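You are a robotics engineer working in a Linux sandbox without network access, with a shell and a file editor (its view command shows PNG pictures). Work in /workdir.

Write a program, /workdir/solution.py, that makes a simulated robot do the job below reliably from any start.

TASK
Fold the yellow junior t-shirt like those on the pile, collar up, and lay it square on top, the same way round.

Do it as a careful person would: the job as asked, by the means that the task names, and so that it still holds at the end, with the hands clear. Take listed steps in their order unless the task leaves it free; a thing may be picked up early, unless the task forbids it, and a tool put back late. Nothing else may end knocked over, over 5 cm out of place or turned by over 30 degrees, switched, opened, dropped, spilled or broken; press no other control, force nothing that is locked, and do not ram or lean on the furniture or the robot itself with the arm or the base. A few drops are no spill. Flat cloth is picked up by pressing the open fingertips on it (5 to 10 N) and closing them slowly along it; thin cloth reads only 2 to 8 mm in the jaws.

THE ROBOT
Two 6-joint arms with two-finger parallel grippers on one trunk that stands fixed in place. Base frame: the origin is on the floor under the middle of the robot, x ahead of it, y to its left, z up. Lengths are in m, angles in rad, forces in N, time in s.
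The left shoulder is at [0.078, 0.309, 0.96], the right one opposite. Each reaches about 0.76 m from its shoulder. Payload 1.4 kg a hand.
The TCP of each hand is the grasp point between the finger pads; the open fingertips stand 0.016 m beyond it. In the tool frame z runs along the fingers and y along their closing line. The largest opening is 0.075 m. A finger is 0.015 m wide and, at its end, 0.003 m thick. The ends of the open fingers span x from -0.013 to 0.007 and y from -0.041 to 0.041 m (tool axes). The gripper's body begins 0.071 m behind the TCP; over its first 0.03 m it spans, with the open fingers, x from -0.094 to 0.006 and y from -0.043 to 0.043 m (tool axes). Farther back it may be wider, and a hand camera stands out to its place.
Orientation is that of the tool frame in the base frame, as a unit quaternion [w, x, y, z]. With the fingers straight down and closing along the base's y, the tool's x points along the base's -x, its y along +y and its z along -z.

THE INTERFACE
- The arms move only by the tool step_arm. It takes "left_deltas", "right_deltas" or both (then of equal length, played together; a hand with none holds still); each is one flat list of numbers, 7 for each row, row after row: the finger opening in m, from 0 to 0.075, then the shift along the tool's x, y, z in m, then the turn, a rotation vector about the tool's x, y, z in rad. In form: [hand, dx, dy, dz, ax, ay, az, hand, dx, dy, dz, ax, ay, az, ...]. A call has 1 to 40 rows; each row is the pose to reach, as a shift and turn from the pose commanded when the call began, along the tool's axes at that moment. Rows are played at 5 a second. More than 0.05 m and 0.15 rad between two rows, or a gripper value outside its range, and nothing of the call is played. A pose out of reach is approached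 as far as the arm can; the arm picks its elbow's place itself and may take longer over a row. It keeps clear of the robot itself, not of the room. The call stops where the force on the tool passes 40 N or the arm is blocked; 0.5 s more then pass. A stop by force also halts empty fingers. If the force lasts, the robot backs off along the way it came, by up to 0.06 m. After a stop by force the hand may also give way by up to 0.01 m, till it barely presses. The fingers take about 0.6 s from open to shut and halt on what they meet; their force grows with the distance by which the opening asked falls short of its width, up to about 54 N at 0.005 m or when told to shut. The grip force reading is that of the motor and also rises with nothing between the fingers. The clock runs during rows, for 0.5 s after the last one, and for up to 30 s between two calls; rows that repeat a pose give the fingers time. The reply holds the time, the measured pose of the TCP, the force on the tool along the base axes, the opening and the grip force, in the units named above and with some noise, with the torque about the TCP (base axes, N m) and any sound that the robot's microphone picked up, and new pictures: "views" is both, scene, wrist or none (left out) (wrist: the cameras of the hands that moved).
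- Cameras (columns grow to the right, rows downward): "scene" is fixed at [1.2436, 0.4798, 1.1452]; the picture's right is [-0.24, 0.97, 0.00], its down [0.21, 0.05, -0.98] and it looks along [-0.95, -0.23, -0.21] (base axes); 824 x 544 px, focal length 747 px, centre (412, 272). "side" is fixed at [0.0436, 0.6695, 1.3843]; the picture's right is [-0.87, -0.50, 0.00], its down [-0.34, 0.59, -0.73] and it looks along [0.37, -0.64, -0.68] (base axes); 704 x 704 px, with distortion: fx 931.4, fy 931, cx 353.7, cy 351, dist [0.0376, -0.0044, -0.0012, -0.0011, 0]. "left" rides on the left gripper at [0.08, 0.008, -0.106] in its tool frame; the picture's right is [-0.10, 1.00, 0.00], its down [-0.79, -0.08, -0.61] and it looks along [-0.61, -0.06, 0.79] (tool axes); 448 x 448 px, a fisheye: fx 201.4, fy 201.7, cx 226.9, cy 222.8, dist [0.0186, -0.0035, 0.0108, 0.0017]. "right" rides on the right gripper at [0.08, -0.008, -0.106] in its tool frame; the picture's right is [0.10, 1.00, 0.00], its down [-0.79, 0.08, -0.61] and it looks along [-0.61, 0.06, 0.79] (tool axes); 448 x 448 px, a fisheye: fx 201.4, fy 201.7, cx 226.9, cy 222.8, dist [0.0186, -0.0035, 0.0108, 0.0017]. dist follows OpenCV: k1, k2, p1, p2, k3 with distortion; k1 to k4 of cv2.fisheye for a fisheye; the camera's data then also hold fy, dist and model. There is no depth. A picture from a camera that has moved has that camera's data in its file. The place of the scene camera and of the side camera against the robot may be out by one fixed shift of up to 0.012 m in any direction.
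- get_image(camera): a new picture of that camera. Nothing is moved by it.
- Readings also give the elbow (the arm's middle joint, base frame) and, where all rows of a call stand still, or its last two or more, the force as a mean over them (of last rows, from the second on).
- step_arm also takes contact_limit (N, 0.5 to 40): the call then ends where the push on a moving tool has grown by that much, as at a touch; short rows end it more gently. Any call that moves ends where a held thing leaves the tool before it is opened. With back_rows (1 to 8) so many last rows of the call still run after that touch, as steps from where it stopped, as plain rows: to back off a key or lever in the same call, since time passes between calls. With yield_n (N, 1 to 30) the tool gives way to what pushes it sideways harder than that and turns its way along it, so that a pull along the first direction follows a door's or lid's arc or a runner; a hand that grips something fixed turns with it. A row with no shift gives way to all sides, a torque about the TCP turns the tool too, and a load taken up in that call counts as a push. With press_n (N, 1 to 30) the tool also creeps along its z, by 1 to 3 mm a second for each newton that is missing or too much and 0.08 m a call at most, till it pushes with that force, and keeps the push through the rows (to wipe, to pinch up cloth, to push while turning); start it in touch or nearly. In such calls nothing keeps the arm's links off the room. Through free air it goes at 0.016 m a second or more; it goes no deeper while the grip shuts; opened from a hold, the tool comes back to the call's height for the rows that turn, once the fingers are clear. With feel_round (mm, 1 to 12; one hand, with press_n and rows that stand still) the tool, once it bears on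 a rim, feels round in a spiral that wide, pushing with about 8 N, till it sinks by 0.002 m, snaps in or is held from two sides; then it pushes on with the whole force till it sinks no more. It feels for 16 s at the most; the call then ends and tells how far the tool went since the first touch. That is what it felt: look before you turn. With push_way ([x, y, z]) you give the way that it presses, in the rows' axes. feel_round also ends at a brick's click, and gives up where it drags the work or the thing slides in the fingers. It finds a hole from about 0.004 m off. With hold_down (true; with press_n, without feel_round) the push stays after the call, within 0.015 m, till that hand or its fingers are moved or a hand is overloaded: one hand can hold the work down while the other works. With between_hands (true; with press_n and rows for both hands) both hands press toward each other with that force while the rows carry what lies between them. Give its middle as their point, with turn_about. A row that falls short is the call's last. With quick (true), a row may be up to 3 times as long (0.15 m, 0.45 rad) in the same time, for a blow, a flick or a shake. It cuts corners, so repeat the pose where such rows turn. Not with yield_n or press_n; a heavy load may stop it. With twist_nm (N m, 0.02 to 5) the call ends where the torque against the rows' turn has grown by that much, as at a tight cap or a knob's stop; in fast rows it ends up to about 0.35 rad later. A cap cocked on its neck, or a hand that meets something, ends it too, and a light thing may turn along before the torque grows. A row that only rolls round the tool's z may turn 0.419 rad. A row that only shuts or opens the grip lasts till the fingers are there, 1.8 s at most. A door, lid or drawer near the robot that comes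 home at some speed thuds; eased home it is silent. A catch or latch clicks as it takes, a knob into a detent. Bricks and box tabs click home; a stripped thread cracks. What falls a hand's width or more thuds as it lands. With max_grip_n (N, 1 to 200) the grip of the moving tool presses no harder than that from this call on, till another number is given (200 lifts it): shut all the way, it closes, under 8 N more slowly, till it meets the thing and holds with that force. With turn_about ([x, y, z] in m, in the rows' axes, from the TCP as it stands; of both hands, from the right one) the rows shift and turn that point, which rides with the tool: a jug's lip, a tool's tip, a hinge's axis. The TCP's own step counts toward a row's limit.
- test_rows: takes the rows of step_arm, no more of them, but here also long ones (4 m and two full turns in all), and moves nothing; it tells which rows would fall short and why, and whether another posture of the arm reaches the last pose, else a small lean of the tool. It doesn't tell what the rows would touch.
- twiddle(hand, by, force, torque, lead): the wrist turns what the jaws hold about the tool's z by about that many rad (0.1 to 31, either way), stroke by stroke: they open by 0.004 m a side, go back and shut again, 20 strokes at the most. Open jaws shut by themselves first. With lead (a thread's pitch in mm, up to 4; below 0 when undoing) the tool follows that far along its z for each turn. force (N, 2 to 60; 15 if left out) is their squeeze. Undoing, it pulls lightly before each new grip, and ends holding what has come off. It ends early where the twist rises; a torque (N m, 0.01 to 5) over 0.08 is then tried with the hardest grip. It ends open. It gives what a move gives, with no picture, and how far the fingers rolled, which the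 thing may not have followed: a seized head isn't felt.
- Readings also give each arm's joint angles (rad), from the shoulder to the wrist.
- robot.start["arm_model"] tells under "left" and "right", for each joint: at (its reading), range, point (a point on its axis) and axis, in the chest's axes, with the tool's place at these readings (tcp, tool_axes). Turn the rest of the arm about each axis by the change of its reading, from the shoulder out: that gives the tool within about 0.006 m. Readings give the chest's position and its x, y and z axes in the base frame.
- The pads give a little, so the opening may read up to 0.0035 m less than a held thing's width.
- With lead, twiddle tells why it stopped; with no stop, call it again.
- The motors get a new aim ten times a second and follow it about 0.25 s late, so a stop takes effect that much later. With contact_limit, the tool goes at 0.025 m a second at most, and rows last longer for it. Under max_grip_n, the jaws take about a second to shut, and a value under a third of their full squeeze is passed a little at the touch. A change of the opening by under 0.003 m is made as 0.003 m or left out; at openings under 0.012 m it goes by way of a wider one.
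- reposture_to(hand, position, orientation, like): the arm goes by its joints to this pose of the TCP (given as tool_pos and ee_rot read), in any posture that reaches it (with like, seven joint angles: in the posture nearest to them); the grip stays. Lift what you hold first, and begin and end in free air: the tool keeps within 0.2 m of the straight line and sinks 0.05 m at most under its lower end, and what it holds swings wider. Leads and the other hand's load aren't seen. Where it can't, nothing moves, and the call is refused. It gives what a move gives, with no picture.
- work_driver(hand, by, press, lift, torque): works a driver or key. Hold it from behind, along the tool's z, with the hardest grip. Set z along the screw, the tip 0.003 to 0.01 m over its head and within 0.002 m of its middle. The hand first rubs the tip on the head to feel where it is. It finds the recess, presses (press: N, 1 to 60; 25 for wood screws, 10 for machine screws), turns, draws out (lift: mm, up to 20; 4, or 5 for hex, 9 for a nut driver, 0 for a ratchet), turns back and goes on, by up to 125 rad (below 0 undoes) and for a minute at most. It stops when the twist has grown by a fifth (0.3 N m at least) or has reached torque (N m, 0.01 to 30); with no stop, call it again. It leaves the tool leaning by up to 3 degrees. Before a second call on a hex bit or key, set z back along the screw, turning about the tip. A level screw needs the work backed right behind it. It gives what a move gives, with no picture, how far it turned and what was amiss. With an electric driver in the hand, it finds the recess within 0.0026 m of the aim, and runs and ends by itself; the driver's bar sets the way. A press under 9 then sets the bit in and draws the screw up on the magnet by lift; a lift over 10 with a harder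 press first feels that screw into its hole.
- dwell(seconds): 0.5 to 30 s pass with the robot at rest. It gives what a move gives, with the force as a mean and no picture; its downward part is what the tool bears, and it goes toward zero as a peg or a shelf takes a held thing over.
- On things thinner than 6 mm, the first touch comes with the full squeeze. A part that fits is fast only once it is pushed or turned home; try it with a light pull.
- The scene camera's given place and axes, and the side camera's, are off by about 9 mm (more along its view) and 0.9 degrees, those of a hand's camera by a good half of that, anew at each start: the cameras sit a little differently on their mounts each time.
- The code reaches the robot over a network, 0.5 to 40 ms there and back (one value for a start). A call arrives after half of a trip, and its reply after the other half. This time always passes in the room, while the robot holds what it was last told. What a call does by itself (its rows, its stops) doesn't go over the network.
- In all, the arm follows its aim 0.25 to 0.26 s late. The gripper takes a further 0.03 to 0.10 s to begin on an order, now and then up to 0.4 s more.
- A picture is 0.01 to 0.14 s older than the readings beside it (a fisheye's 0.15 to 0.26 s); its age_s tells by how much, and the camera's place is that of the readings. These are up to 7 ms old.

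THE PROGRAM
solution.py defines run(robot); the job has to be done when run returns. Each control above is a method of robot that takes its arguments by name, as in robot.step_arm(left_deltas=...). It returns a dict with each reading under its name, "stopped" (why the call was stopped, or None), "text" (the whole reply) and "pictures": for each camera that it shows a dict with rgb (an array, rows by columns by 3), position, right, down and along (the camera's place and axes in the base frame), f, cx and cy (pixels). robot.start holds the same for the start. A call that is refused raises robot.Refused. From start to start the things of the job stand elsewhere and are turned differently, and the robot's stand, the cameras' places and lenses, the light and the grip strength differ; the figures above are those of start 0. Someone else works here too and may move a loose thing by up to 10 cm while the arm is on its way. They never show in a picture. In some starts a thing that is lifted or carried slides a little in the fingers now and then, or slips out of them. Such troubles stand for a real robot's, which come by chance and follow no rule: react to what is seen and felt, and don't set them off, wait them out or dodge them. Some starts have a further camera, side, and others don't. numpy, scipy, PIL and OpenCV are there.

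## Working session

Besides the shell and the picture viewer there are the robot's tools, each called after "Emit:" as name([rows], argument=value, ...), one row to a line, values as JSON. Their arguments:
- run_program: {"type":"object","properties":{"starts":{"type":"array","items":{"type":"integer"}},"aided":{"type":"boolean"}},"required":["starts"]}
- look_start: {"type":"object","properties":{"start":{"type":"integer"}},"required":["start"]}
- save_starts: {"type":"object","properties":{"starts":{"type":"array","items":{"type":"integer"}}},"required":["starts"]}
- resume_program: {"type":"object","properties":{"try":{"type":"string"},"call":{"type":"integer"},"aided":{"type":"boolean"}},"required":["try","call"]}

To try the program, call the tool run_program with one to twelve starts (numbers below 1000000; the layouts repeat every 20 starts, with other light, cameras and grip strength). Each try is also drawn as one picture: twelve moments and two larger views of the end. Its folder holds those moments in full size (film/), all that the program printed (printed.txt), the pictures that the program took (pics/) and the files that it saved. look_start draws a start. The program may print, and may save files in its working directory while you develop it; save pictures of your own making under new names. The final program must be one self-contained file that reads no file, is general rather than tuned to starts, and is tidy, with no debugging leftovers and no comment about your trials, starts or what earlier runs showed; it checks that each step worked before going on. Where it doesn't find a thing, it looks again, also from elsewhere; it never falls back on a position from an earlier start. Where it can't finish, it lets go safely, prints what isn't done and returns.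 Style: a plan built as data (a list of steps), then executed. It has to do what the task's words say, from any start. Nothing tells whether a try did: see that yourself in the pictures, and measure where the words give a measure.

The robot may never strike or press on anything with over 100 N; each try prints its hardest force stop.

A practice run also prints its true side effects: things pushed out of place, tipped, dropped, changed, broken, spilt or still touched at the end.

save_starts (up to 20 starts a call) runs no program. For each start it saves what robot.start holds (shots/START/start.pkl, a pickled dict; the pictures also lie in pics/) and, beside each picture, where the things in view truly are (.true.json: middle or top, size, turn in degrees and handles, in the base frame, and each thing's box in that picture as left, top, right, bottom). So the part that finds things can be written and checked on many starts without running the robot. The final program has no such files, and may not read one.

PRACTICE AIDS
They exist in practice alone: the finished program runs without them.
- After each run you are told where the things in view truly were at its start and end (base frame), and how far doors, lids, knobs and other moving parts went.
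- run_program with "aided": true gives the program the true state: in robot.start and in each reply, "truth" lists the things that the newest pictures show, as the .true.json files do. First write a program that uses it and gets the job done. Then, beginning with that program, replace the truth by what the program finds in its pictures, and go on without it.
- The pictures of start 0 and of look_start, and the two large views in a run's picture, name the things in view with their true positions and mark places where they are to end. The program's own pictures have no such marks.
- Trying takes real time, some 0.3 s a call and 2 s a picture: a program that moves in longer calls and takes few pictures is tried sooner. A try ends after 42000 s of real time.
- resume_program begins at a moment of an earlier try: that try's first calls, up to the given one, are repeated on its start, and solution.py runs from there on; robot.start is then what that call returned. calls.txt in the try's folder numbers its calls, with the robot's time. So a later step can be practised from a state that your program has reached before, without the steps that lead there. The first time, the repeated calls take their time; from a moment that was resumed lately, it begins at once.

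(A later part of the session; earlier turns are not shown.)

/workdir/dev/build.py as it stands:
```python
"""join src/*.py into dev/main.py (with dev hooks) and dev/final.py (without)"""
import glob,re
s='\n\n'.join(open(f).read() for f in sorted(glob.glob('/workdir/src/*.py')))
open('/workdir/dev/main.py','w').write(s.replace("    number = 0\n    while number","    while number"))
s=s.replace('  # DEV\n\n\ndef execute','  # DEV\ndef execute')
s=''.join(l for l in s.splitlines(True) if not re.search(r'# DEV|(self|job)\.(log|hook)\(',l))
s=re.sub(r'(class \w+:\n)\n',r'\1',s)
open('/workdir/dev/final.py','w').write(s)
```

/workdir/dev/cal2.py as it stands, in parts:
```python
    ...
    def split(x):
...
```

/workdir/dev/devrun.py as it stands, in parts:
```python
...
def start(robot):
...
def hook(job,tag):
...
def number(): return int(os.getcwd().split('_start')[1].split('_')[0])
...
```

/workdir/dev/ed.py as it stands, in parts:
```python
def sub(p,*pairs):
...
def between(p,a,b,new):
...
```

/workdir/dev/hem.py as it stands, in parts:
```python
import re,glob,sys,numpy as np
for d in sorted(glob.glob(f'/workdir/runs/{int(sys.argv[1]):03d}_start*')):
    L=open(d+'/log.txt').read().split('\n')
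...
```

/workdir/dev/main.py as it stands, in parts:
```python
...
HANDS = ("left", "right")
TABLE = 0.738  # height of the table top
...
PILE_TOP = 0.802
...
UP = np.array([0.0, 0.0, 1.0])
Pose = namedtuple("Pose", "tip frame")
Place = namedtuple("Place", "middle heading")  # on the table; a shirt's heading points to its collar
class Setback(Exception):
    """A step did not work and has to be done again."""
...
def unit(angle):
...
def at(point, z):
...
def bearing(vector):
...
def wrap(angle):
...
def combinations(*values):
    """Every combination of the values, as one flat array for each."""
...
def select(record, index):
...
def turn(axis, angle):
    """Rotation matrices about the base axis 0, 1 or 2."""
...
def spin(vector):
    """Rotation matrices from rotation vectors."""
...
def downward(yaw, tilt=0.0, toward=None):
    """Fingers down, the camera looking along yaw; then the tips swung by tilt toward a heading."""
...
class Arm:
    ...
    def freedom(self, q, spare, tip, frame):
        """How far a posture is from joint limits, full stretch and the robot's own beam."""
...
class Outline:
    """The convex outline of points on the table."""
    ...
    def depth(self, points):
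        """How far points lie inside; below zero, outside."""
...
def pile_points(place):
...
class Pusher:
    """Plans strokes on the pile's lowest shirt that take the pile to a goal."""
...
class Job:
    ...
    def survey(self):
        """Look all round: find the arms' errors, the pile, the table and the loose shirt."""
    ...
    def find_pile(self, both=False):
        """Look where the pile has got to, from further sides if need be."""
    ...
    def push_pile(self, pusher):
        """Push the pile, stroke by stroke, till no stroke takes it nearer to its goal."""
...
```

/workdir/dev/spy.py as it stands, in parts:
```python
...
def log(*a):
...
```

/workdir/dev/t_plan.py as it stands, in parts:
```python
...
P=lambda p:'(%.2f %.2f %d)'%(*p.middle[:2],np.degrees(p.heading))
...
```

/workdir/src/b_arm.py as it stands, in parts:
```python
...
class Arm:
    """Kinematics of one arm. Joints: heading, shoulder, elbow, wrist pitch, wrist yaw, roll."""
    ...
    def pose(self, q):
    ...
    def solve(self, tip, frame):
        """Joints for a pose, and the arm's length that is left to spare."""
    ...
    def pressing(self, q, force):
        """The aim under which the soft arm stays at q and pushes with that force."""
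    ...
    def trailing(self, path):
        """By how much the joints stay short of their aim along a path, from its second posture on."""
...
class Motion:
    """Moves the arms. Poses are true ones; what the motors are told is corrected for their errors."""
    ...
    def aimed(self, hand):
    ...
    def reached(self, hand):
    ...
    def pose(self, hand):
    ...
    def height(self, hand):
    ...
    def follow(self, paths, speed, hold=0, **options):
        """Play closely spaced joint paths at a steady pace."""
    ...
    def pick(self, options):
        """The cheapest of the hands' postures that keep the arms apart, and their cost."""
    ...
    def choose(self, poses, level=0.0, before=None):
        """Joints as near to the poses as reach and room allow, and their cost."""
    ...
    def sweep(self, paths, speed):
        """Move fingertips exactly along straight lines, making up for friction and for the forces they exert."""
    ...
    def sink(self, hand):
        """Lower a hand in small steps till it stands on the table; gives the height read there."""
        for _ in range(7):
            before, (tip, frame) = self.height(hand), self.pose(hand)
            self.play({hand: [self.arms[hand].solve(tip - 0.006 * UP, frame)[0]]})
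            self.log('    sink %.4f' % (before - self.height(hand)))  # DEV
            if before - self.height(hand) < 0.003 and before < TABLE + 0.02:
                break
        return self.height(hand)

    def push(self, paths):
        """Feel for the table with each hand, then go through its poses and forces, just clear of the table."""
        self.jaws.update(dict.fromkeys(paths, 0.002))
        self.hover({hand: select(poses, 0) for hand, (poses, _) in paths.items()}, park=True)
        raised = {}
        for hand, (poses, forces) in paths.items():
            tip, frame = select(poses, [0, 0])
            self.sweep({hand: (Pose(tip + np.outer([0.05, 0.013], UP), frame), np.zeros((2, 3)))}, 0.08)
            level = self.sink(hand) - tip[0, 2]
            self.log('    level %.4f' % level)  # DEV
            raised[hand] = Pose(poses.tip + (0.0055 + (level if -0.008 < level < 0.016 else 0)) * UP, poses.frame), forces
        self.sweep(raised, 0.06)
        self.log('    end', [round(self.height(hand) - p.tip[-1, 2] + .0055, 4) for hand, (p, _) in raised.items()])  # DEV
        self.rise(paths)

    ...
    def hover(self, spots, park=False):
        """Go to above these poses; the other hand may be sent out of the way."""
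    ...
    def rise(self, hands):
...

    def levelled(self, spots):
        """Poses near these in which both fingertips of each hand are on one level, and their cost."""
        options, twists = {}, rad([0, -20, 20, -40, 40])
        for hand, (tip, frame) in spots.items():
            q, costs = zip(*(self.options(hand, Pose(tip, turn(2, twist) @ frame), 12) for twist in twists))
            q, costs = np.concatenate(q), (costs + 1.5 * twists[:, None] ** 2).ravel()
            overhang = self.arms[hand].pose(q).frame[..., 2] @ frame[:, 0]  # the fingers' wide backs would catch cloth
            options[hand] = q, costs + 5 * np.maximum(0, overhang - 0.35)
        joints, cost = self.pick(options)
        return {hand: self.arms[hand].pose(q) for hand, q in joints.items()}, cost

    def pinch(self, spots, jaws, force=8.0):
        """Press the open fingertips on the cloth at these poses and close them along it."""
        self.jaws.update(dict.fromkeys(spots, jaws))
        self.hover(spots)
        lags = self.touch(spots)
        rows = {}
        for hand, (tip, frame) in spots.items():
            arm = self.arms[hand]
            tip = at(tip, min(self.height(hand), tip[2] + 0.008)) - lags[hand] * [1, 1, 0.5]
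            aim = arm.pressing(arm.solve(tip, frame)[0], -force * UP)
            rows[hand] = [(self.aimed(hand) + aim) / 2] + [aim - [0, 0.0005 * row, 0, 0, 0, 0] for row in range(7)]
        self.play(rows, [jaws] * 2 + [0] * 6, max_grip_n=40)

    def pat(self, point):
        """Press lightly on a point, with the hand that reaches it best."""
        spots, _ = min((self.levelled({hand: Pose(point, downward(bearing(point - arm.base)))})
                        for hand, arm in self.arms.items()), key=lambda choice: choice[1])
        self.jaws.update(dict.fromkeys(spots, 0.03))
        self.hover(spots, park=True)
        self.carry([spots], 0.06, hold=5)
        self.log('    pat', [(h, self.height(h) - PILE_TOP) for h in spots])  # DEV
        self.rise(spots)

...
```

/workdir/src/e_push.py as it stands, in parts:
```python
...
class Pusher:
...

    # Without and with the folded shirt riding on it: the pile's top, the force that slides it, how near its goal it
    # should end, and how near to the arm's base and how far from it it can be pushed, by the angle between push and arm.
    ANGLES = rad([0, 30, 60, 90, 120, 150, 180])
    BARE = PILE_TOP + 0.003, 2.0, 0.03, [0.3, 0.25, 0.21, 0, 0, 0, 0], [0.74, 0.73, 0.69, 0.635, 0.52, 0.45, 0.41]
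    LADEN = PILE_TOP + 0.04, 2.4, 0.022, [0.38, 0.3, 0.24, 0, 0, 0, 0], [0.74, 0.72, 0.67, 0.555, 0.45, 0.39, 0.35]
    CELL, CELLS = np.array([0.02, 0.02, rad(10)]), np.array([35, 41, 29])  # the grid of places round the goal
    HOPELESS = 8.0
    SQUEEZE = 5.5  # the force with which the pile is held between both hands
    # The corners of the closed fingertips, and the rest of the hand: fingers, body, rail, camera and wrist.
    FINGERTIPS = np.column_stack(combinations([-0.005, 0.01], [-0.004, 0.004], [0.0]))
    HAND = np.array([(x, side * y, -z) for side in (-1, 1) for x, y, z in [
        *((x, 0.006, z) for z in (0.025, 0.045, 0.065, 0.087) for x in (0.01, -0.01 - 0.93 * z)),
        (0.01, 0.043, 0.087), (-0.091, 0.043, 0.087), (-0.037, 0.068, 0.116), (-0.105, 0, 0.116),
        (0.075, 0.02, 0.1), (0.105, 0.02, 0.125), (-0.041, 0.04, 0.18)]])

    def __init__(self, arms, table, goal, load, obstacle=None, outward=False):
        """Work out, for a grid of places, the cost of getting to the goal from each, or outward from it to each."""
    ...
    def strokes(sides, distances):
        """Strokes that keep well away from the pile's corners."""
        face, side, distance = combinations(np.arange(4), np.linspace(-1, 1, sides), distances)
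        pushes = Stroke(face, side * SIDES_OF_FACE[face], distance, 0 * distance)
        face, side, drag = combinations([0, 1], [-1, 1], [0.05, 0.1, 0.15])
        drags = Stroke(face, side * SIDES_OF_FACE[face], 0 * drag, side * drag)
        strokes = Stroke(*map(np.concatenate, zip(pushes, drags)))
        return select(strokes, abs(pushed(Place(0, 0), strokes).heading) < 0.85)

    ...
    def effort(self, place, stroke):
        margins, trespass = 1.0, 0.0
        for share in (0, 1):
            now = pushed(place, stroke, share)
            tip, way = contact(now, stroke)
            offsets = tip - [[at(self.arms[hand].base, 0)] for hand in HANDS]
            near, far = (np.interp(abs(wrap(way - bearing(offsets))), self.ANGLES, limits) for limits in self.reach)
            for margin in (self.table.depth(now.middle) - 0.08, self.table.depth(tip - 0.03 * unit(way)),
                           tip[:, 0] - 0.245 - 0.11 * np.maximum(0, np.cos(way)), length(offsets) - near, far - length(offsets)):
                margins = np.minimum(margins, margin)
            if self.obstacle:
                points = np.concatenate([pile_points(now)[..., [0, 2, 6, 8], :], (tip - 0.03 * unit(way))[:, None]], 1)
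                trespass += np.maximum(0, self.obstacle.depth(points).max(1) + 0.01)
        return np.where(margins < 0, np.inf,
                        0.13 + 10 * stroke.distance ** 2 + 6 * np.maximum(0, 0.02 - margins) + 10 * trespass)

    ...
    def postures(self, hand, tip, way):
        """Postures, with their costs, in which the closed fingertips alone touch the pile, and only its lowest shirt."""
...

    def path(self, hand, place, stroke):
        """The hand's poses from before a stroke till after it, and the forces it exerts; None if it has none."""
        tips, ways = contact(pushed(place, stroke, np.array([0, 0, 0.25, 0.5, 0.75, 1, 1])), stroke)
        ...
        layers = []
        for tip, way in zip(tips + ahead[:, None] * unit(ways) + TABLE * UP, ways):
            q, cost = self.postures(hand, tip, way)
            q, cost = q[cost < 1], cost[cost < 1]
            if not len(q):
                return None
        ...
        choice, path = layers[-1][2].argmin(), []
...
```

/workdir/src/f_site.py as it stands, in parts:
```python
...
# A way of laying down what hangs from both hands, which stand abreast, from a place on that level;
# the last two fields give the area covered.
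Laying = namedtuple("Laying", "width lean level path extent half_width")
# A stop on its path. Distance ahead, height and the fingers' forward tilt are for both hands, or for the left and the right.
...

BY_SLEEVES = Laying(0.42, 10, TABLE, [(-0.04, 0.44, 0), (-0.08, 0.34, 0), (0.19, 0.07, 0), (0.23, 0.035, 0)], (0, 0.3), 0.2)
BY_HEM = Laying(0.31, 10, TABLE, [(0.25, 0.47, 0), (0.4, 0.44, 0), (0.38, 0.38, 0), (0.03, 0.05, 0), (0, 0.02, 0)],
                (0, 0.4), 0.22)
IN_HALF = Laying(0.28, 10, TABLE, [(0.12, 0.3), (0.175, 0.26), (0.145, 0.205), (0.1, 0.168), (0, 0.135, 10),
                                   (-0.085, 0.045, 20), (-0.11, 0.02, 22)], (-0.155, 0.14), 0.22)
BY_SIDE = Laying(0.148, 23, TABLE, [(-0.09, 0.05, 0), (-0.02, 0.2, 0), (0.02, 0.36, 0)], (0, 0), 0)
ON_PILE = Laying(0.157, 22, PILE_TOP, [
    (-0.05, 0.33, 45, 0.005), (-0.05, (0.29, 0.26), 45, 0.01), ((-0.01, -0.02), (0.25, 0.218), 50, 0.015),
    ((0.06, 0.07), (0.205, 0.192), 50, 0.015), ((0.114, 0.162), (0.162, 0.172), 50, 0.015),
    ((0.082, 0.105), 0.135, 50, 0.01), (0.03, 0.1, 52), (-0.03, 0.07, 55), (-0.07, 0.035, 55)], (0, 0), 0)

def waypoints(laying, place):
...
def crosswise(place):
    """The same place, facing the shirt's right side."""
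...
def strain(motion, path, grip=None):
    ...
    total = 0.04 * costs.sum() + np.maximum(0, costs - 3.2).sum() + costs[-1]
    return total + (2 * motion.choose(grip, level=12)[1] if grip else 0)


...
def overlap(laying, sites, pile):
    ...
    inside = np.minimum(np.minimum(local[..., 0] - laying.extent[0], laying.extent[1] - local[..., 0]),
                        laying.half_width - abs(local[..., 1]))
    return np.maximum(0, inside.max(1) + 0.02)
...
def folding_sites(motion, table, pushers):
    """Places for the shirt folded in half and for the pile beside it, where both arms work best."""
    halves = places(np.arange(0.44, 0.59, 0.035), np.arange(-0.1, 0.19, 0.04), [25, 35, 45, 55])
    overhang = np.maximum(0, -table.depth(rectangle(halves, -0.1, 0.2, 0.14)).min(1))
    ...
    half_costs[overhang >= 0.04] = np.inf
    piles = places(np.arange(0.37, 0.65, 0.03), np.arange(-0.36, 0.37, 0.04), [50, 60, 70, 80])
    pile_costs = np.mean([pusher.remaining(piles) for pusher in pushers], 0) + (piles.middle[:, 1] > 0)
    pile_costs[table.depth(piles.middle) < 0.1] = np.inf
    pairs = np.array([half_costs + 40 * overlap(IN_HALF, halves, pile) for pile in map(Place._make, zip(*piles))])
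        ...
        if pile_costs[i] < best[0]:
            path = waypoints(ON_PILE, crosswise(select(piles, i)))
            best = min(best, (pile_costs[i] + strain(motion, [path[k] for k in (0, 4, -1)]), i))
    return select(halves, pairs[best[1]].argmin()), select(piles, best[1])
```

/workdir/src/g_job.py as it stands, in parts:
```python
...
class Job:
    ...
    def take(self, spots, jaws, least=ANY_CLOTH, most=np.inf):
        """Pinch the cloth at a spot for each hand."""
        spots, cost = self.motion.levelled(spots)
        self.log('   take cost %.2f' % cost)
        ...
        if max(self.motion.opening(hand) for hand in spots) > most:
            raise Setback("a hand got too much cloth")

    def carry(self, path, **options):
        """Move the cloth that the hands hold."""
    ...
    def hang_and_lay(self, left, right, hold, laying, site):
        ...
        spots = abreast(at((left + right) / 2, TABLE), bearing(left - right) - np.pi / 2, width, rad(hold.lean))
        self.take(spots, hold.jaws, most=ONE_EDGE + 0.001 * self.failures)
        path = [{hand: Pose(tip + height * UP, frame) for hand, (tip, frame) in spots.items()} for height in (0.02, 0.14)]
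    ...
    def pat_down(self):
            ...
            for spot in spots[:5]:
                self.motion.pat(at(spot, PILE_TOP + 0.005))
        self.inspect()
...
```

View /workdir/v/s.png

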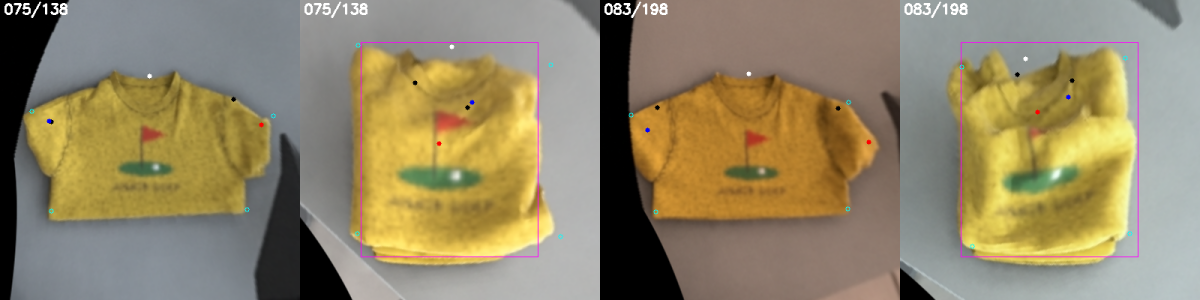

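```bash
cd /workdir/dev; cat > /tmp/e3.py <<'E'
import sys; sys.path.insert(0,'/workdir/dev')
from ed import *
between('b_arm.py','    def levelled(self','    def pinch(','''    def levelled(self, spots, pile):
        """Poses near these, clear of the pile, in which both fingertips of each hand are on one level, and their cost."""
        options, twists = {}, rad([0, -20, 20, -40, 40])
        for hand, (tip, frame) in spots.items():
            q, costs = zip(*(self.options(hand, Pose(tip, turn(2, twist) @ frame), 12) for twist in twists))
            q, costs = np.concatenate(q), (costs + 1.5 * twists[:, None] ** 2).ravel()
            frames = self.arms[hand].pose(q).frame
            overhang = frames[..., 2] @ frame[:, 0]  # the fingers' wide backs would catch cloth
            corners = tip + Arm.CORNERS @ frames.transpose(0, 2, 1)
            bump = np.minimum(pile.depth(corners) + 0.04, PILE_TOP + 0.035 - corners[..., 2]).max(1)
            options[hand] = q, costs + 5 * np.maximum(0, overhang - 0.35) + 150 * np.maximum(0, bump)
        joints, cost = self.pick(options)
        return {hand: self.arms[hand].pose(q) for hand, q in joints.items()}, cost

''')
sub('b_arm.py','''    def pat(self, point):
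        """Press lightly on a point, with the hand that reaches it best."""
        spots, _ = min((self.levelled({hand: Pose(point, downward(bearing(point - arm.base)))})''','''    def pat(self, point, pile):
        """Press lightly on a point on the pile, with the hand that reaches it best."""
        spots, _ = min((self.levelled({hand: Pose(point, downward(bearing(point - arm.base)))}, pile)''')
sub('g_job.py','''        """Pinch the cloth at a spot for each hand."""
        spots, cost = self.motion.levelled(spots)''','''        """Pinch the cloth at a spot for each hand; gives the poses taken."""
        spots, cost = self.motion.levelled(spots, Outline(pile_points(self.pile)))''',
'''            raise Setback("a hand got too much cloth")
''','''            raise Setback("a hand got too much cloth")
        return spots
''','''        self.take(spots, hold.jaws, most''','''        spots = self.take(spots, hold.jaws, most''',
'self.motion.pat(at(spot, PILE_TOP + 0.005))','self.motion.pat(at(spot, PILE_TOP + 0.004), Outline(pile_points(self.pile)))')
sub('f_site.py','''    return total + (2 * motion.choose(grip, level=12)[1] if grip else 0)
''','''    if grip:
        joints, cost = motion.choose(grip, level=12)
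        twists = [motion.arms[hand].pose(q).frame[:, 1] @ grip[hand].frame[:, 0] for hand, q in joints.items()]
        total += 2 * cost + 6 * np.square(twists).sum()
    return total
''','''the last two fields give the area covered.
Laying = namedtuple("Laying", "width lean level path extent half_width")''','''the last two fields give the area covered: its ends, and half its width at each.
Laying = namedtuple("Laying", "width lean level path extent half_widths")''',
'(0, 0.3), 0.2)','(0, 0.3), (0.2, 0.2))','(0, 0.4), 0.22)','(0, 0.4), (0.22, 0.22))','(-0.155, 0.14), 0.22)','(-0.155, 0.14), (0.18, 0.24))',
'(0.02, 0.36, 0)], (0, 0), 0)','(0.02, 0.36, 0)], None, None)','(-0.07, 0.035, 55)], (0, 0), 0)','(-0.07, 0.035, 55)], None, None)',
'laying.half_width - abs','np.interp(local[..., 0], laying.extent, laying.half_widths) - abs',
'np.arange(-0.1, 0.19, 0.04), [25, 35, 45, 55])','np.arange(-0.08, 0.19, 0.03), [35, 45, 55])',
'''            path = waypoints(ON_PILE, crosswise(select(piles, i)))
''','''            middle, heading = crosswise(select(piles, i))
            path = waypoints(ON_PILE, Place(middle + turn(2, heading) @ [0.012, -0.013, 0], heading))  # with reach to spare
''')
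E
python3 /tmp/e3.py; python3 build.py; (python3 t_plan.py 1 2 3 4 5 7 8 9 10 18 > /tmp/a.txt & python3 t_plan.py 6 11 12 13 14 15 16 17 19 > /tmp/b.txt; wait); cat /tmp/a.txt /tmp/b.txt | sed 's/0\./\./g; s/ left [^|]*/ /g; s/pile.*A (/A (/; s/cost.*//; s/:\.[0-9]*//g' | paste - - | sed 's/  */ /g'; grep -E "sink|level" ../runs/083_start184/log.txt | tr -d '\n' | sed 's/  */ /g; s/sink //g; s/0\.0*/./g'
```

```text
1 A (.51 -.02 55) B (.40 -.36 80) 	 out r1 r1 r2 r0 | back r0 r3 r3 
2 A (.51 .01 55) B (.40 -.28 59) 	 out r3 r1 r0 | back l3 r1 r3 
3 A (.51 .01 55) B (.43 -.32 70) 	 out r1 r1 r1 r1 r1 r3 l2 l2 | back r3 r3 r3 
4 A (.51 -.08 45) B (.52 .28 80) 	 out r0 r3 rl0 r0 r0 r0 r0 | back l2 l2 l2 l3 r3 
5 A (.51 .01 55) B (.40 -.32 80) 	 out r1 l2 | back r0 l3 
7 A (.51 .04 55) B (.46 -.28 70) 	 out r1 r1 r1 l3 l2 l2 | back r0 r3 r1 r0 
8 A (.51 .04 55) B (.46 -.28 70) 	 out r1 r1 r1 r1 l3 l2 l2 | back r3 r3 r3 r1 r0 
9 A (.51 .01 55) B (.40 -.28 50) 	 out l3 r1 | back l3 r1 
10 A (.51 .01 55) B (.40 -.28 59) 	 out r3 r1 | back r3 r1 
18 A (.44 .16 45) B (.58 -.20 80) 	 out l2 r0 r0 l2 l2 | back r0 r3 r0 
6 A (.54 -.05 55) B (.49 .32 70) 	 out l3 r0 rl1 r1 r1 r1 r0 r0 | back l3 l3 l3 l3 
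11 A (.51 .07 55) B (.49 -.28 80) 	 out r0 r0 r0 r0 r0 l2 l2 l2 | back r2 r3 r3 
12 A (.51 -.02 55) B (.40 -.36 80) 	 out r1 r1 r1 r2 | back r0 r3 r3 r3 
13 A (.51 .01 55) B (.43 -.32 70) 	 out l3 r1 l3 l2 r2 | back r0 l3 r1 r1 
14 A (.51 .04 55) B (.40 -.28 80) 	 out rl1:-.15 r1 r0 | back r2 r2 
15 A (.51 .01 55) B (.40 -.32 80) 	 out r1 r0 | back r2 r3 
16 A (.51 .04 55) B (.43 -.28 59) 	 out l3 r1 l2 | back r3 r1 
17 A (.51 .04 55) B (.40 -.28 80) 	 out r1 l2 l2 | back r0 r3 r1 
19 A (.51 .04 55) B (.43 -.28 59) 	 out r1 r1 r0 | back r3 r3 r3 
 .110 .62 .2 level -.3 .30 level .73 .16 level .109 .41 .80 .25 level .12 .68 .39 .11 level .6
```

```bash
cd /workdir/dev; cat > /tmp/e4.py <<'E'
import sys; sys.path.insert(0,'/workdir/dev')
from ed import *
sub('b_arm.py','''        for _ in range(7):
            before''','''        for step in range(7):
            before''','''if before - self.height(hand) < 0.003 and before < TABLE + 0.02:''','''if step and before - self.height(hand) < 0.003 and before < TABLE + 0.02:''')
sub('f_site.py','[0.012, -0.013, 0]','[0.006, -0.013, 0]','np.arange(-0.36, 0.37, 0.04), [50, 60, 70, 80])','np.arange(-0.36, 0.37, 0.02), [50, 60, 70, 80, 90])',
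'(piles.middle[:, 1] > 0)','2 * (piles.middle[:, 1] > 0)','table.depth(piles.middle) < 0.1]','table.depth(piles.middle) < 0.09]')
E
python3 /tmp/e4.py; python3 build.py; (python3 t_plan.py 1 2 3 4 5 7 8 9 10 18 > /tmp/a.txt & python3 t_plan.py 6 11 12 13 14 15 16 17 19 > /tmp/b.txt; wait); cat /tmp/a.txt /tmp/b.txt | sed 's/0\./\./g; s/ left [^|]*/ /g; s/pile.*A (/A (/; s/cost.*//; s/:\.[0-9]*//g' | paste - - | sed 's/  */ /g'
cat > ../solution.py <<'E'
import sys; sys.path.insert(0,'/workdir/dev')
from devrun import *
V={0:(.001,1.5,5.5),1:(.003,0,4.),2:(.000,3,8.)}
def push(self,paths):
    clear,down,sq=V[number()//20%3]; haul=len(paths)==2
    self.jaws.update(dict.fromkeys(paths, 0.002))
    self.hover({hand: select(poses, 0) for hand, (poses, _) in paths.items()}, park=True)
    raised = {}
    for hand, (poses, forces) in paths.items():
        tip, frame = select(poses, [0, 0])
        self.sweep({hand: (Pose(tip + np.outer([0.05, 0.013], UP), frame), np.zeros((2, 3)))}, 0.08)
        level = self.sink(hand) - tip[0, 2]; log('    level %.4f' % level)
        if haul: forces=forces-down*UP*np.array([0,1,1,1,1,1,0])[:,None]
        raised[hand] = Pose(poses.tip + ((clear if haul else .0055) + (level if -0.008 < level < 0.016 else 0)) * UP, poses.frame), forces
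    if haul:
        for h,(p,f) in raised.items():
            arm=self.arms[h]
        rows={}
        for hand,(poses,forces) in raised.items():
            arm,st=self.arms[hand],self.reached(hand)
            dn=lambda first,rest:(lambda r:np.vstack([first,*(np.linspace(a,b,9)[1:] for a,b in zip(r,r[1:]))]))(np.vstack([first,rest]))
            q=arm.solve(dn(arm.pose(st).tip,poses.tip),arm.pose(dn(st,arm.solve(*poses)[0])).frame)[0]
            rows[hand]=np.vstack([self.aimed(hand),(arm.pressing(q,dn(np.zeros(3),forces))+arm.trailing(q))[1:]])
        for a,b in ((0,16),(16,24),(24,48),(48,56)):
            self.follow({h:q[a:b+1] for h,q in rows.items()},.06,views='scene' if b==48 else 'none')
            log('     off',b//8-1,*[(h[0],np.round((self.arms[h].pose(self.reached(h)).tip-raised[h][0].tip[b//8-1])*1e3).astype(int).tolist(),np.round(self.reply[h+'_force']).astype(int).tolist()) for h in rows])
    else: self.sweep(raised, 0.06)
    self.rise(paths)
Motion.push=push
def run(robot):
    job,_=start(robot); Pusher.SQUEEZE=V[number()//20%3][2]; job.survey(); job.find_pile(); hook(job,'pushed'); log('site',P(job.pile_site))
    try: job.push_pile(Pusher(job.arms,job.table,job.pile_site,Pusher.BARE))
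    except Setback as e: log(repr(e))
E
cat > st.py <<'E'
#!/usr/bin/env python3
"""st.py RUN n [starts]: first n strokes, compact"""
import sys,re,glob
for d in sorted(glob.glob(f'/workdir/runs/{int(sys.argv[1]):03d}_start*')):
    if sys.argv[3:] and d.split('start')[1] not in sys.argv[3:]: continue
    o=''
    for l in open(d+'/log.txt'):
        if not re.match(r' +(stroke|level|off|pile) |site|Setback',l): continue
        if 'stroke' in l:
            m=re.search(r'stroke (\S+) .*?face=.*?\((\d)\).*?\(([-\d.e]+)\).*?\(([-\d.e]+)\).*?\(([-\d.e]+)\)',l); l='%s%s %d %d'%(''.join(w[0] for w in m[1].split('+')),m[2],float(m[3])*1e3,(float(m[4])+float(m[5]))*1e3)
        elif 'level' in l: l='z%d'%round(float(l.split()[1])*1e3)
        elif 'true' in l: l=re.sub(r'0\.','',l.split('true')[1].strip())+'\n'
        else: l=re.sub(r"[ ']",'',l.strip())
        o+=l+' '
    print('==',d[14:],'\n'.join(o.split('\n')[:int(sys.argv[2])]))
E
```

```text
1 A (.51 .01 55) B (.43 -.34 80) 	 out r1 r1 r0 r2 | back r2 r3 r3 
2 A (.51 .01 55) B (.40 -.30 59) 	 out l3 r1 | back r0 r3 r1 
3 A (.51 .01 55) B (.43 -.32 70) 	 out r1 r1 r1 r1 r1 r3 l2 l2 | back r3 r3 r3 
4 A (.44 .16 45) B (.64 -.14 90) 	 out r0 r3 rl0 l2 | back r0 l3 
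5 A (.51 .04 55) B (.43 -.28 50) 	 out r1 | back l3 
7 A (.51 .04 55) B (.46 -.28 70) 	 out r1 r1 r1 l3 l2 l2 | back r0 r3 r1 r0 
8 A (.51 .04 55) B (.46 -.28 70) 	 out r1 r1 r1 r1 l3 l2 l2 | back r3 r3 r3 r1 r0 
9 A (.51 .01 55) B (.40 -.28 50) 	 out l3 r1 | back l3 r1 
10 A (.51 .01 55) B (.40 -.32 90) 	 out r1 r0 l2 | back r0 r3 r1 r3 
18 A (.44 .16 45) B (.61 -.18 90) 	 out l2 | back r0 
6 A (.44 .16 45) B (.61 -.16 90) 	 out l3 r0 rl1 l3 r3 l2 | back r0 r0 
11 A (.51 .04 55) B (.52 -.30 90) 	 out r0 r0 r0 r0 l2 l2 r2 | back r2 r2 r0 
12 A (.51 .01 55) B (.43 -.34 80) 	 out r1 r1 r0 l2 | back r2 l3 r3 
13 A (.51 .01 55) B (.43 -.34 90) 	 out l3 r1 r3 l2 l2 | back r0 r0 r3 r1 
14 A (.51 .04 55) B (.40 -.28 90) 	 out rl1:-.15 r1 r0 | back r2 r2 
15 A (.51 .01 55) B (.40 -.32 90) 	 out r1 r0 r2 | back r0 r2 l3 
16 A (.51 .04 55) B (.43 -.28 59) 	 out l3 r1 l2 | back r3 r1 
17 A (.51 .04 55) B (.40 -.28 90) 	 out r1 l2 | back r0 r3 
19 A (.51 .04 55) B (.43 -.28 59) 	 out r1 r1 r0 | back r3 r3 r3 
```

Emit:
run_program(starts=[4,24,44,6,26,46], aided=true)

```text
start 4: the program ran to its end; ended at 122 s after 42 calls; force stops 0; side effects: junior pile was pushed out of place; picture: runs/084_start4/film.png
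truly, at the start (base frame, m): yellow junior t-shirt middle [0.45, 0.074, 0.77], its own corners (two of the hem, then the upper outer ends) [[0.423, 0.049, 0.742], [0.469, 0.059, 0.742], [0.532, 0.033, 0.741], [0.387, 0.146, 0.741]], the middle of its top edge [0.49, 0.125, 0.741], 20% lying open
truly, at the end (base frame, m): yellow junior t-shirt middle [0.449, 0.073, 0.769], its own corners (two of the hem, then the upper outer ends) [[0.423, 0.049, 0.742], [0.469, 0.059, 0.742], [0.533, 0.034, 0.741], [0.387, 0.146, 0.741]], the middle of its top edge [0.49, 0.125, 0.741], 20% lying open; folded yellow t-shirt middle [0.756, -0.005, 0.792], turned -2.0 degrees; folded yellow t-shirt middle [0.758, -0.011, 0.771], turned -1.0 degrees; folded yellow t-shirt middle [0.763, -0.02, 0.75], turned -6.0 degrees

start 24: the program ran to its end; ended at 129 s after 42 calls; force stops 0; side effects: junior pile was pushed out of place; picture: runs/084_start24/film.png
truly, at the start (base frame, m): yellow junior t-shirt middle [0.45, 0.074, 0.77], its own corners (two of the hem, then the upper outer ends) [[0.423, 0.049, 0.742], [0.469, 0.059, 0.742], [0.532, 0.033, 0.741], [0.387, 0.146, 0.741]], the middle of its top edge [0.49, 0.125, 0.741], 20% lying open
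truly, at the end (base frame, m): yellow junior t-shirt middle [0.449, 0.073, 0.769], its own corners (two of the hem, then the upper outer ends) [[0.423, 0.049, 0.742], [0.469, 0.059, 0.742], [0.532, 0.034, 0.741], [0.387, 0.146, 0.741]], the middle of its top edge [0.49, 0.125, 0.741], 20% lying open; folded yellow t-shirt middle [0.758, 0.033, 0.792], turned -13.0 degrees; folded yellow t-shirt middle [0.76, 0.028, 0.771], turned -13.0 degrees; folded yellow t-shirt middle [0.763, 0.015, 0.75], turned -20.0 degrees

start 44: the program ran to its end; ended at 120 s after 41 calls; force stops 0; side effects: junior pile was pushed out of place; picture: runs/084_start44/film.png
truly, at the start (base frame, m): yellow junior t-shirt middle [0.45, 0.074, 0.77], its own corners (two of the hem, then the upper outer ends) [[0.423, 0.049, 0.742], [0.469, 0.059, 0.742], [0.532, 0.033, 0.741], [0.387, 0.146, 0.741]], the middle of its top edge [0.49, 0.125, 0.741], 20% lying open
truly, at the end (base frame, m): yellow junior t-shirt middle [0.449, 0.074, 0.769], its own corners (two of the hem, then the upper outer ends) [[0.423, 0.049, 0.742], [0.469, 0.059, 0.742], [0.533, 0.034, 0.741], [0.387, 0.146, 0.741]], the middle of its top edge [0.49, 0.125, 0.741], 21% lying open; folded yellow t-shirt middle [0.763, -0.004, 0.792], turned -2.0 degrees; folded yellow t-shirt middle [0.764, -0.01, 0.771], turned -1.0 degrees; folded yellow t-shirt middle [0.762, -0.021, 0.75], turned -10.0 degrees

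start 6: the program ran to its end; ended at 249 s after 97 calls; force stops 0; side effects: junior pile was pushed out of place; junior pile was pushed out of place; picture: runs/084_start6/film.png
truly, at the start (base frame, m): yellow junior t-shirt middle [0.441, 0.092, 0.77], its own corners (two of the hem, then the upper outer ends) [[0.41, 0.074, 0.742], [0.457, 0.073, 0.742], [0.513, 0.035, 0.741], [0.395, 0.176, 0.741]], the middle of its top edge [0.491, 0.134, 0.741], 21% lying open
truly, at the end (base frame, m): yellow junior t-shirt middle [0.437, 0.115, 0.76], its own corners (two of the hem, then the upper outer ends) [[0.41, 0.084, 0.742], [0.46, 0.098, 0.741], [0.548, 0.103, 0.741], [0.377, 0.18, 0.741]], the middle of its top edge [0.474, 0.166, 0.741], 23% lying open; folded yellow t-shirt middle [0.606, -0.174, 0.799], turned 2.0 degrees; folded yellow t-shirt middle [0.599, -0.195, 0.769], turned 7.0 degrees; folded yellow t-shirt middle [0.557, -0.157, 0.761], turned 7.0 degrees

start 26: the program ran to its end; ended at 112 s after 33 calls; force stops 0; side effects: junior pile was pushed out of place; picture: runs/084_start26/film.png
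truly, at the start (base frame, m): yellow junior t-shirt middle [0.441, 0.092, 0.77], its own corners (two of the hem, then the upper outer ends) [[0.41, 0.074, 0.742], [0.457, 0.073, 0.742], [0.513, 0.035, 0.741], [0.395, 0.176, 0.741]], the middle of its top edge [0.491, 0.134, 0.741], 21% lying open
truly, at the end (base frame, m): yellow junior t-shirt middle [0.441, 0.092, 0.77], its own corners (two of the hem, then the upper outer ends) [[0.41, 0.074, 0.742], [0.457, 0.073, 0.742], [0.513, 0.035, 0.741], [0.395, 0.176, 0.741]], the middle of its top edge [0.491, 0.134, 0.741], 21% lying open; folded yellow t-shirt middle [0.766, -0.026, 0.792], turned -91.0 degrees; folded yellow t-shirt middle [0.761, -0.026, 0.771], turned -90.0 degrees; folded yellow t-shirt middle [0.759, -0.021, 0.75], turned -87.0 degrees

start 46: the program ran to its end; ended at 112 s after 34 calls; force stops 0; side effects: junior pile was pushed out of place; picture: runs/084_start46/film.png
truly, at the start (base frame, m): yellow junior t-shirt middle [0.441, 0.092, 0.77], its own corners (two of the hem, then the upper outer ends) [[0.41, 0.074, 0.742], [0.457, 0.073, 0.742], [0.513, 0.035, 0.741], [0.395, 0.176, 0.741]], the middle of its top edge [0.491, 0.134, 0.741], 21% lying open
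truly, at the end (base frame, m): yellow junior t-shirt middle [0.441, 0.092, 0.77], its own corners (two of the hem, then the upper outer ends) [[0.41, 0.074, 0.742], [0.457, 0.073, 0.742], [0.513, 0.035, 0.741], [0.395, 0.176, 0.741]], the middle of its top edge [0.491, 0.134, 0.741], 21% lying open; folded yellow t-shirt middle [0.765, -0.019, 0.792], turned -92.0 degrees; folded yellow t-shirt middle [0.759, -0.02, 0.771], turned -91.0 degrees; folded yellow t-shirt middle [0.758, -0.017, 0.75], turned -88.0 degrees
```

```bash
cd /workdir
python3 dev/st.py 84 7
```

```text
== 084_start24 (689 -090 50) (686 -086 52) (696 -086 49)
 site(0.640-0.14090) z0 r0 -54 39 (711 -034 70) (714 -040 71) (714 -047 64)
 z0 r3 -64 28 (741 -040 86) (742 -046 87) (747 -055 79)
 z1 r0 23 18 (748 -007 81) (750 -013 82) (754 -023 74)
 z1 r0 17 18 (758 033 77) (760 028 77) (763 015 70)
 Setback(thepileisnotwhereitshouldbe) 
== 084_start26 (692 012 31) (694 006 33) (701 006 30)
 site(0.610-0.18090) z2 l3 49 28 (708 -030 18) (703 -028 19) (707 -023 20)
 z4 l0 54 18 (738 -025 10) (732 -024 11) (730 -020 13)
 z3 l0 54 18 (766 -026 -1) (761 -026 0) (759 -021 3)
 Setback(thepileisnotwhereitshouldbe) 
== 084_start4 (689 -090 50) (686 -086 52) (696 -086 49)
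 site(0.640-0.14090) z1 r0 -54 39 (711 -036 70) (714 -041 71) (716 -044 66)
 z1 r3 -64 28 (739 -039 84) (740 -045 86) (746 -050 80)
 z2 r0 11 18 (741 -005 82) (743 -011 83) (749 -021 79)
 z2 r3 -49 18 (756 -005 88) (758 -011 89) (763 -020 84)
 Setback(thepileisnotwhereitshouldbe) 
== 084_start44 (689 -090 50) (686 -086 52) (696 -086 49)
 site(0.640-0.14090) z-1 r0 -54 39 (712 -035 71) (715 -040 72) (717 -045 65)
 z-2 r3 -64 28 (741 -039 85) (743 -045 86) (746 -052 78)
 z-1 r0 17 18 (746 -004 82) (748 -010 83) (750 -021 76)
 z7 r3 -42 18 (763 -004 88) (764 -010 89) (762 -021 80)
 Setback(thepileisnotwhereitshouldbe) 
== 084_start46 (692 012 31) (694 006 33) (701 006 30)
 site(0.610-0.18090) z-2 l3 49 28 (706 -026 19) (701 -026 20) (707 -021 20)
 z0 l0 54 18 (736 -020 10) (731 -020 11) (729 -017 13)
 z-1 l0 54 18 (765 -019 -2) (759 -020 -1) (758 -017 2)
 Setback(thepileisnotwhereitshouldbe) 
== 084_start6 (692 012 31) (694 006 33) (701 006 30)
 site(0.610-0.16090) z0 l3 64 18 (701 -017 21) (697 -016 22) (703 -011 22)
 z0 l3 28 18 (706 -052 16) (701 -050 17) (707 -041 18)
 z-2 r0 54 18 (732 -050 9) (727 -049 11) (726 -041 14)
 z-2 z1 off1(r,[-4,10,-1],[-2,-6,2])(l,[-10,-7,-2],[-9,9,5]) off2(r,[-8,27,0],[6,-2,-1])(l,[-22,-37,0],[6,-1,-2]) off5(r,[-16,37,0],[-2,-1,2])(l,[-18,-31,5],[4,-1,-2]) off6(r,[-4,4,0],[-5,2,0])(l,[2,-3,2],[4,-2,-2]) rl1 64 150 (696 -052 7) (687 -040 8) (695 -033 11)
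 z-1 z0 off1(r,[-11,25,-1],[2,-2,2])(l,[-13,-23,0],[1,2,2]) off2(r,[-16,38,-1],[1,-1,0])(l,[-16,-33,1],[4,1,-1]) off5(r,[-14,29,0],[-8,-2,2])(l,[-13,-30,2],[9,0,-1]) off6(r,[0,2,1],[1,1,1])(l,[-2,-3,1],[8,-1,-2]) rl1 64 150 (587 -059 -12) (567 -041 0) (608 -021 14)
 z0 l3 -35 73 (595 -118 8) (569 -100 19) (603 -066 35)
```

```bash
cd /workdir/dev; cat > /tmp/e5.py <<'E'
import sys; sys.path.insert(0,'/workdir/dev')
from ed import *
sub('e_push.py','''    def path(self, hand, place, stroke):''','''    def flat_postures(self, hand, tip, way):
        """Postures, with their costs, in which the side of the closed fingers lies nearly flat against the pile."""
        arm = self.arms[hand]
        yaw, lean = combinations([way - np.pi / 2, way + np.pi / 2], rad(np.arange(-10, 41, 5)))
        frames = spin(-self.FLAT * unit(way + np.pi / 2)) @ downward(yaw, lean)
        tips = tip - 0.005 * unit(way) - (frames[:, 2] @ self.FINGERTIPS.T).min(1)[:, None] * UP
        q, spare = arm.solve(tips, frames)
        return q, 40 * np.maximum(0, 0.08 - arm.freedom(q, spare, tips, frames)) + 0.5 * lean ** 2

    def path(self, hand, place, stroke):''',
'q, cost = self.postures(hand, tip, way)','q, cost = (self.flat_postures if stroke.drag else self.postures)(hand, tip, way)',
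'''    SQUEEZE = 5.5  # the force with which the pile is held between both hands
''','''    # For the pile held between both hands: the force, the fingers' tilt, and how near and how far they reach.
    SQUEEZE, FLAT = 5.0, rad(8)
    CLASP = [0.3] * 7, [0.6, 0.63, 0.66, 0.67, 0.62, 0.55, 0.5]
''','[0.05, 0.1, 0.15])','[0.06, 0.12, 0.18])',
'''for limits in self.reach)''','''for limits in self.reach)''',
'''            near, far = (np.interp(abs(wrap(way - bearing(offsets))), self.ANGLES, limits) for limits in self.reach)
''','''            angles = abs(wrap(way - bearing(offsets)))
            near, far = (np.where(stroke.drag, np.interp(angles, self.ANGLES, clasping), np.interp(angles, self.ANGLES, pushing))
                         for clasping, pushing in zip(self.CLASP, self.reach))
''')
sub('f_site.py','np.arange(0.37, 0.65, 0.03)','np.arange(0.37, 0.62, 0.03)')
E
python3 /tmp/e5.py; python3 build.py; python3 - <<'E'
from t_plan import *
arms={h:Arm(h) for h in HANDS}; pu=Pusher.__new__(Pusher); pu.arms=arms
for hand,sg,hd in (('right',1,15),('left',-1,-20)):
    o=[]
    for a in range(0,181,15):
        rs=[r for r in np.arange(.2,.78,.005) if pu.flat_postures(hand,at(arms[hand].base+r*unit(rad(hd)),TABLE),rad(hd+sg*a))[1].min()<.6]
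        o.append('%d:%.2f-%.3f'%(a,min(rs),max(rs)) if rs else '%d:-'%a)
    print(hand,*o)
E
```

```text
right 0:0.21-0.565 15:0.20-0.585 30:0.21-0.620 45:0.21-0.645 60:0.21-0.660 75:0.21-0.665 90:0.20-0.660 105:0.20-0.645 120:0.20-0.620 135:0.20-0.585 150:0.20-0.550 165:0.20-0.505 180:0.20-0.485
left 0:0.21-0.565 15:0.21-0.585 30:0.21-0.620 45:0.22-0.645 60:0.22-0.660 75:0.21-0.665 90:0.20-0.660 105:0.20-0.645 120:0.20-0.620 135:0.20-0.585 150:0.20-0.550 165:0.20-0.505 180:0.20-0.485
```

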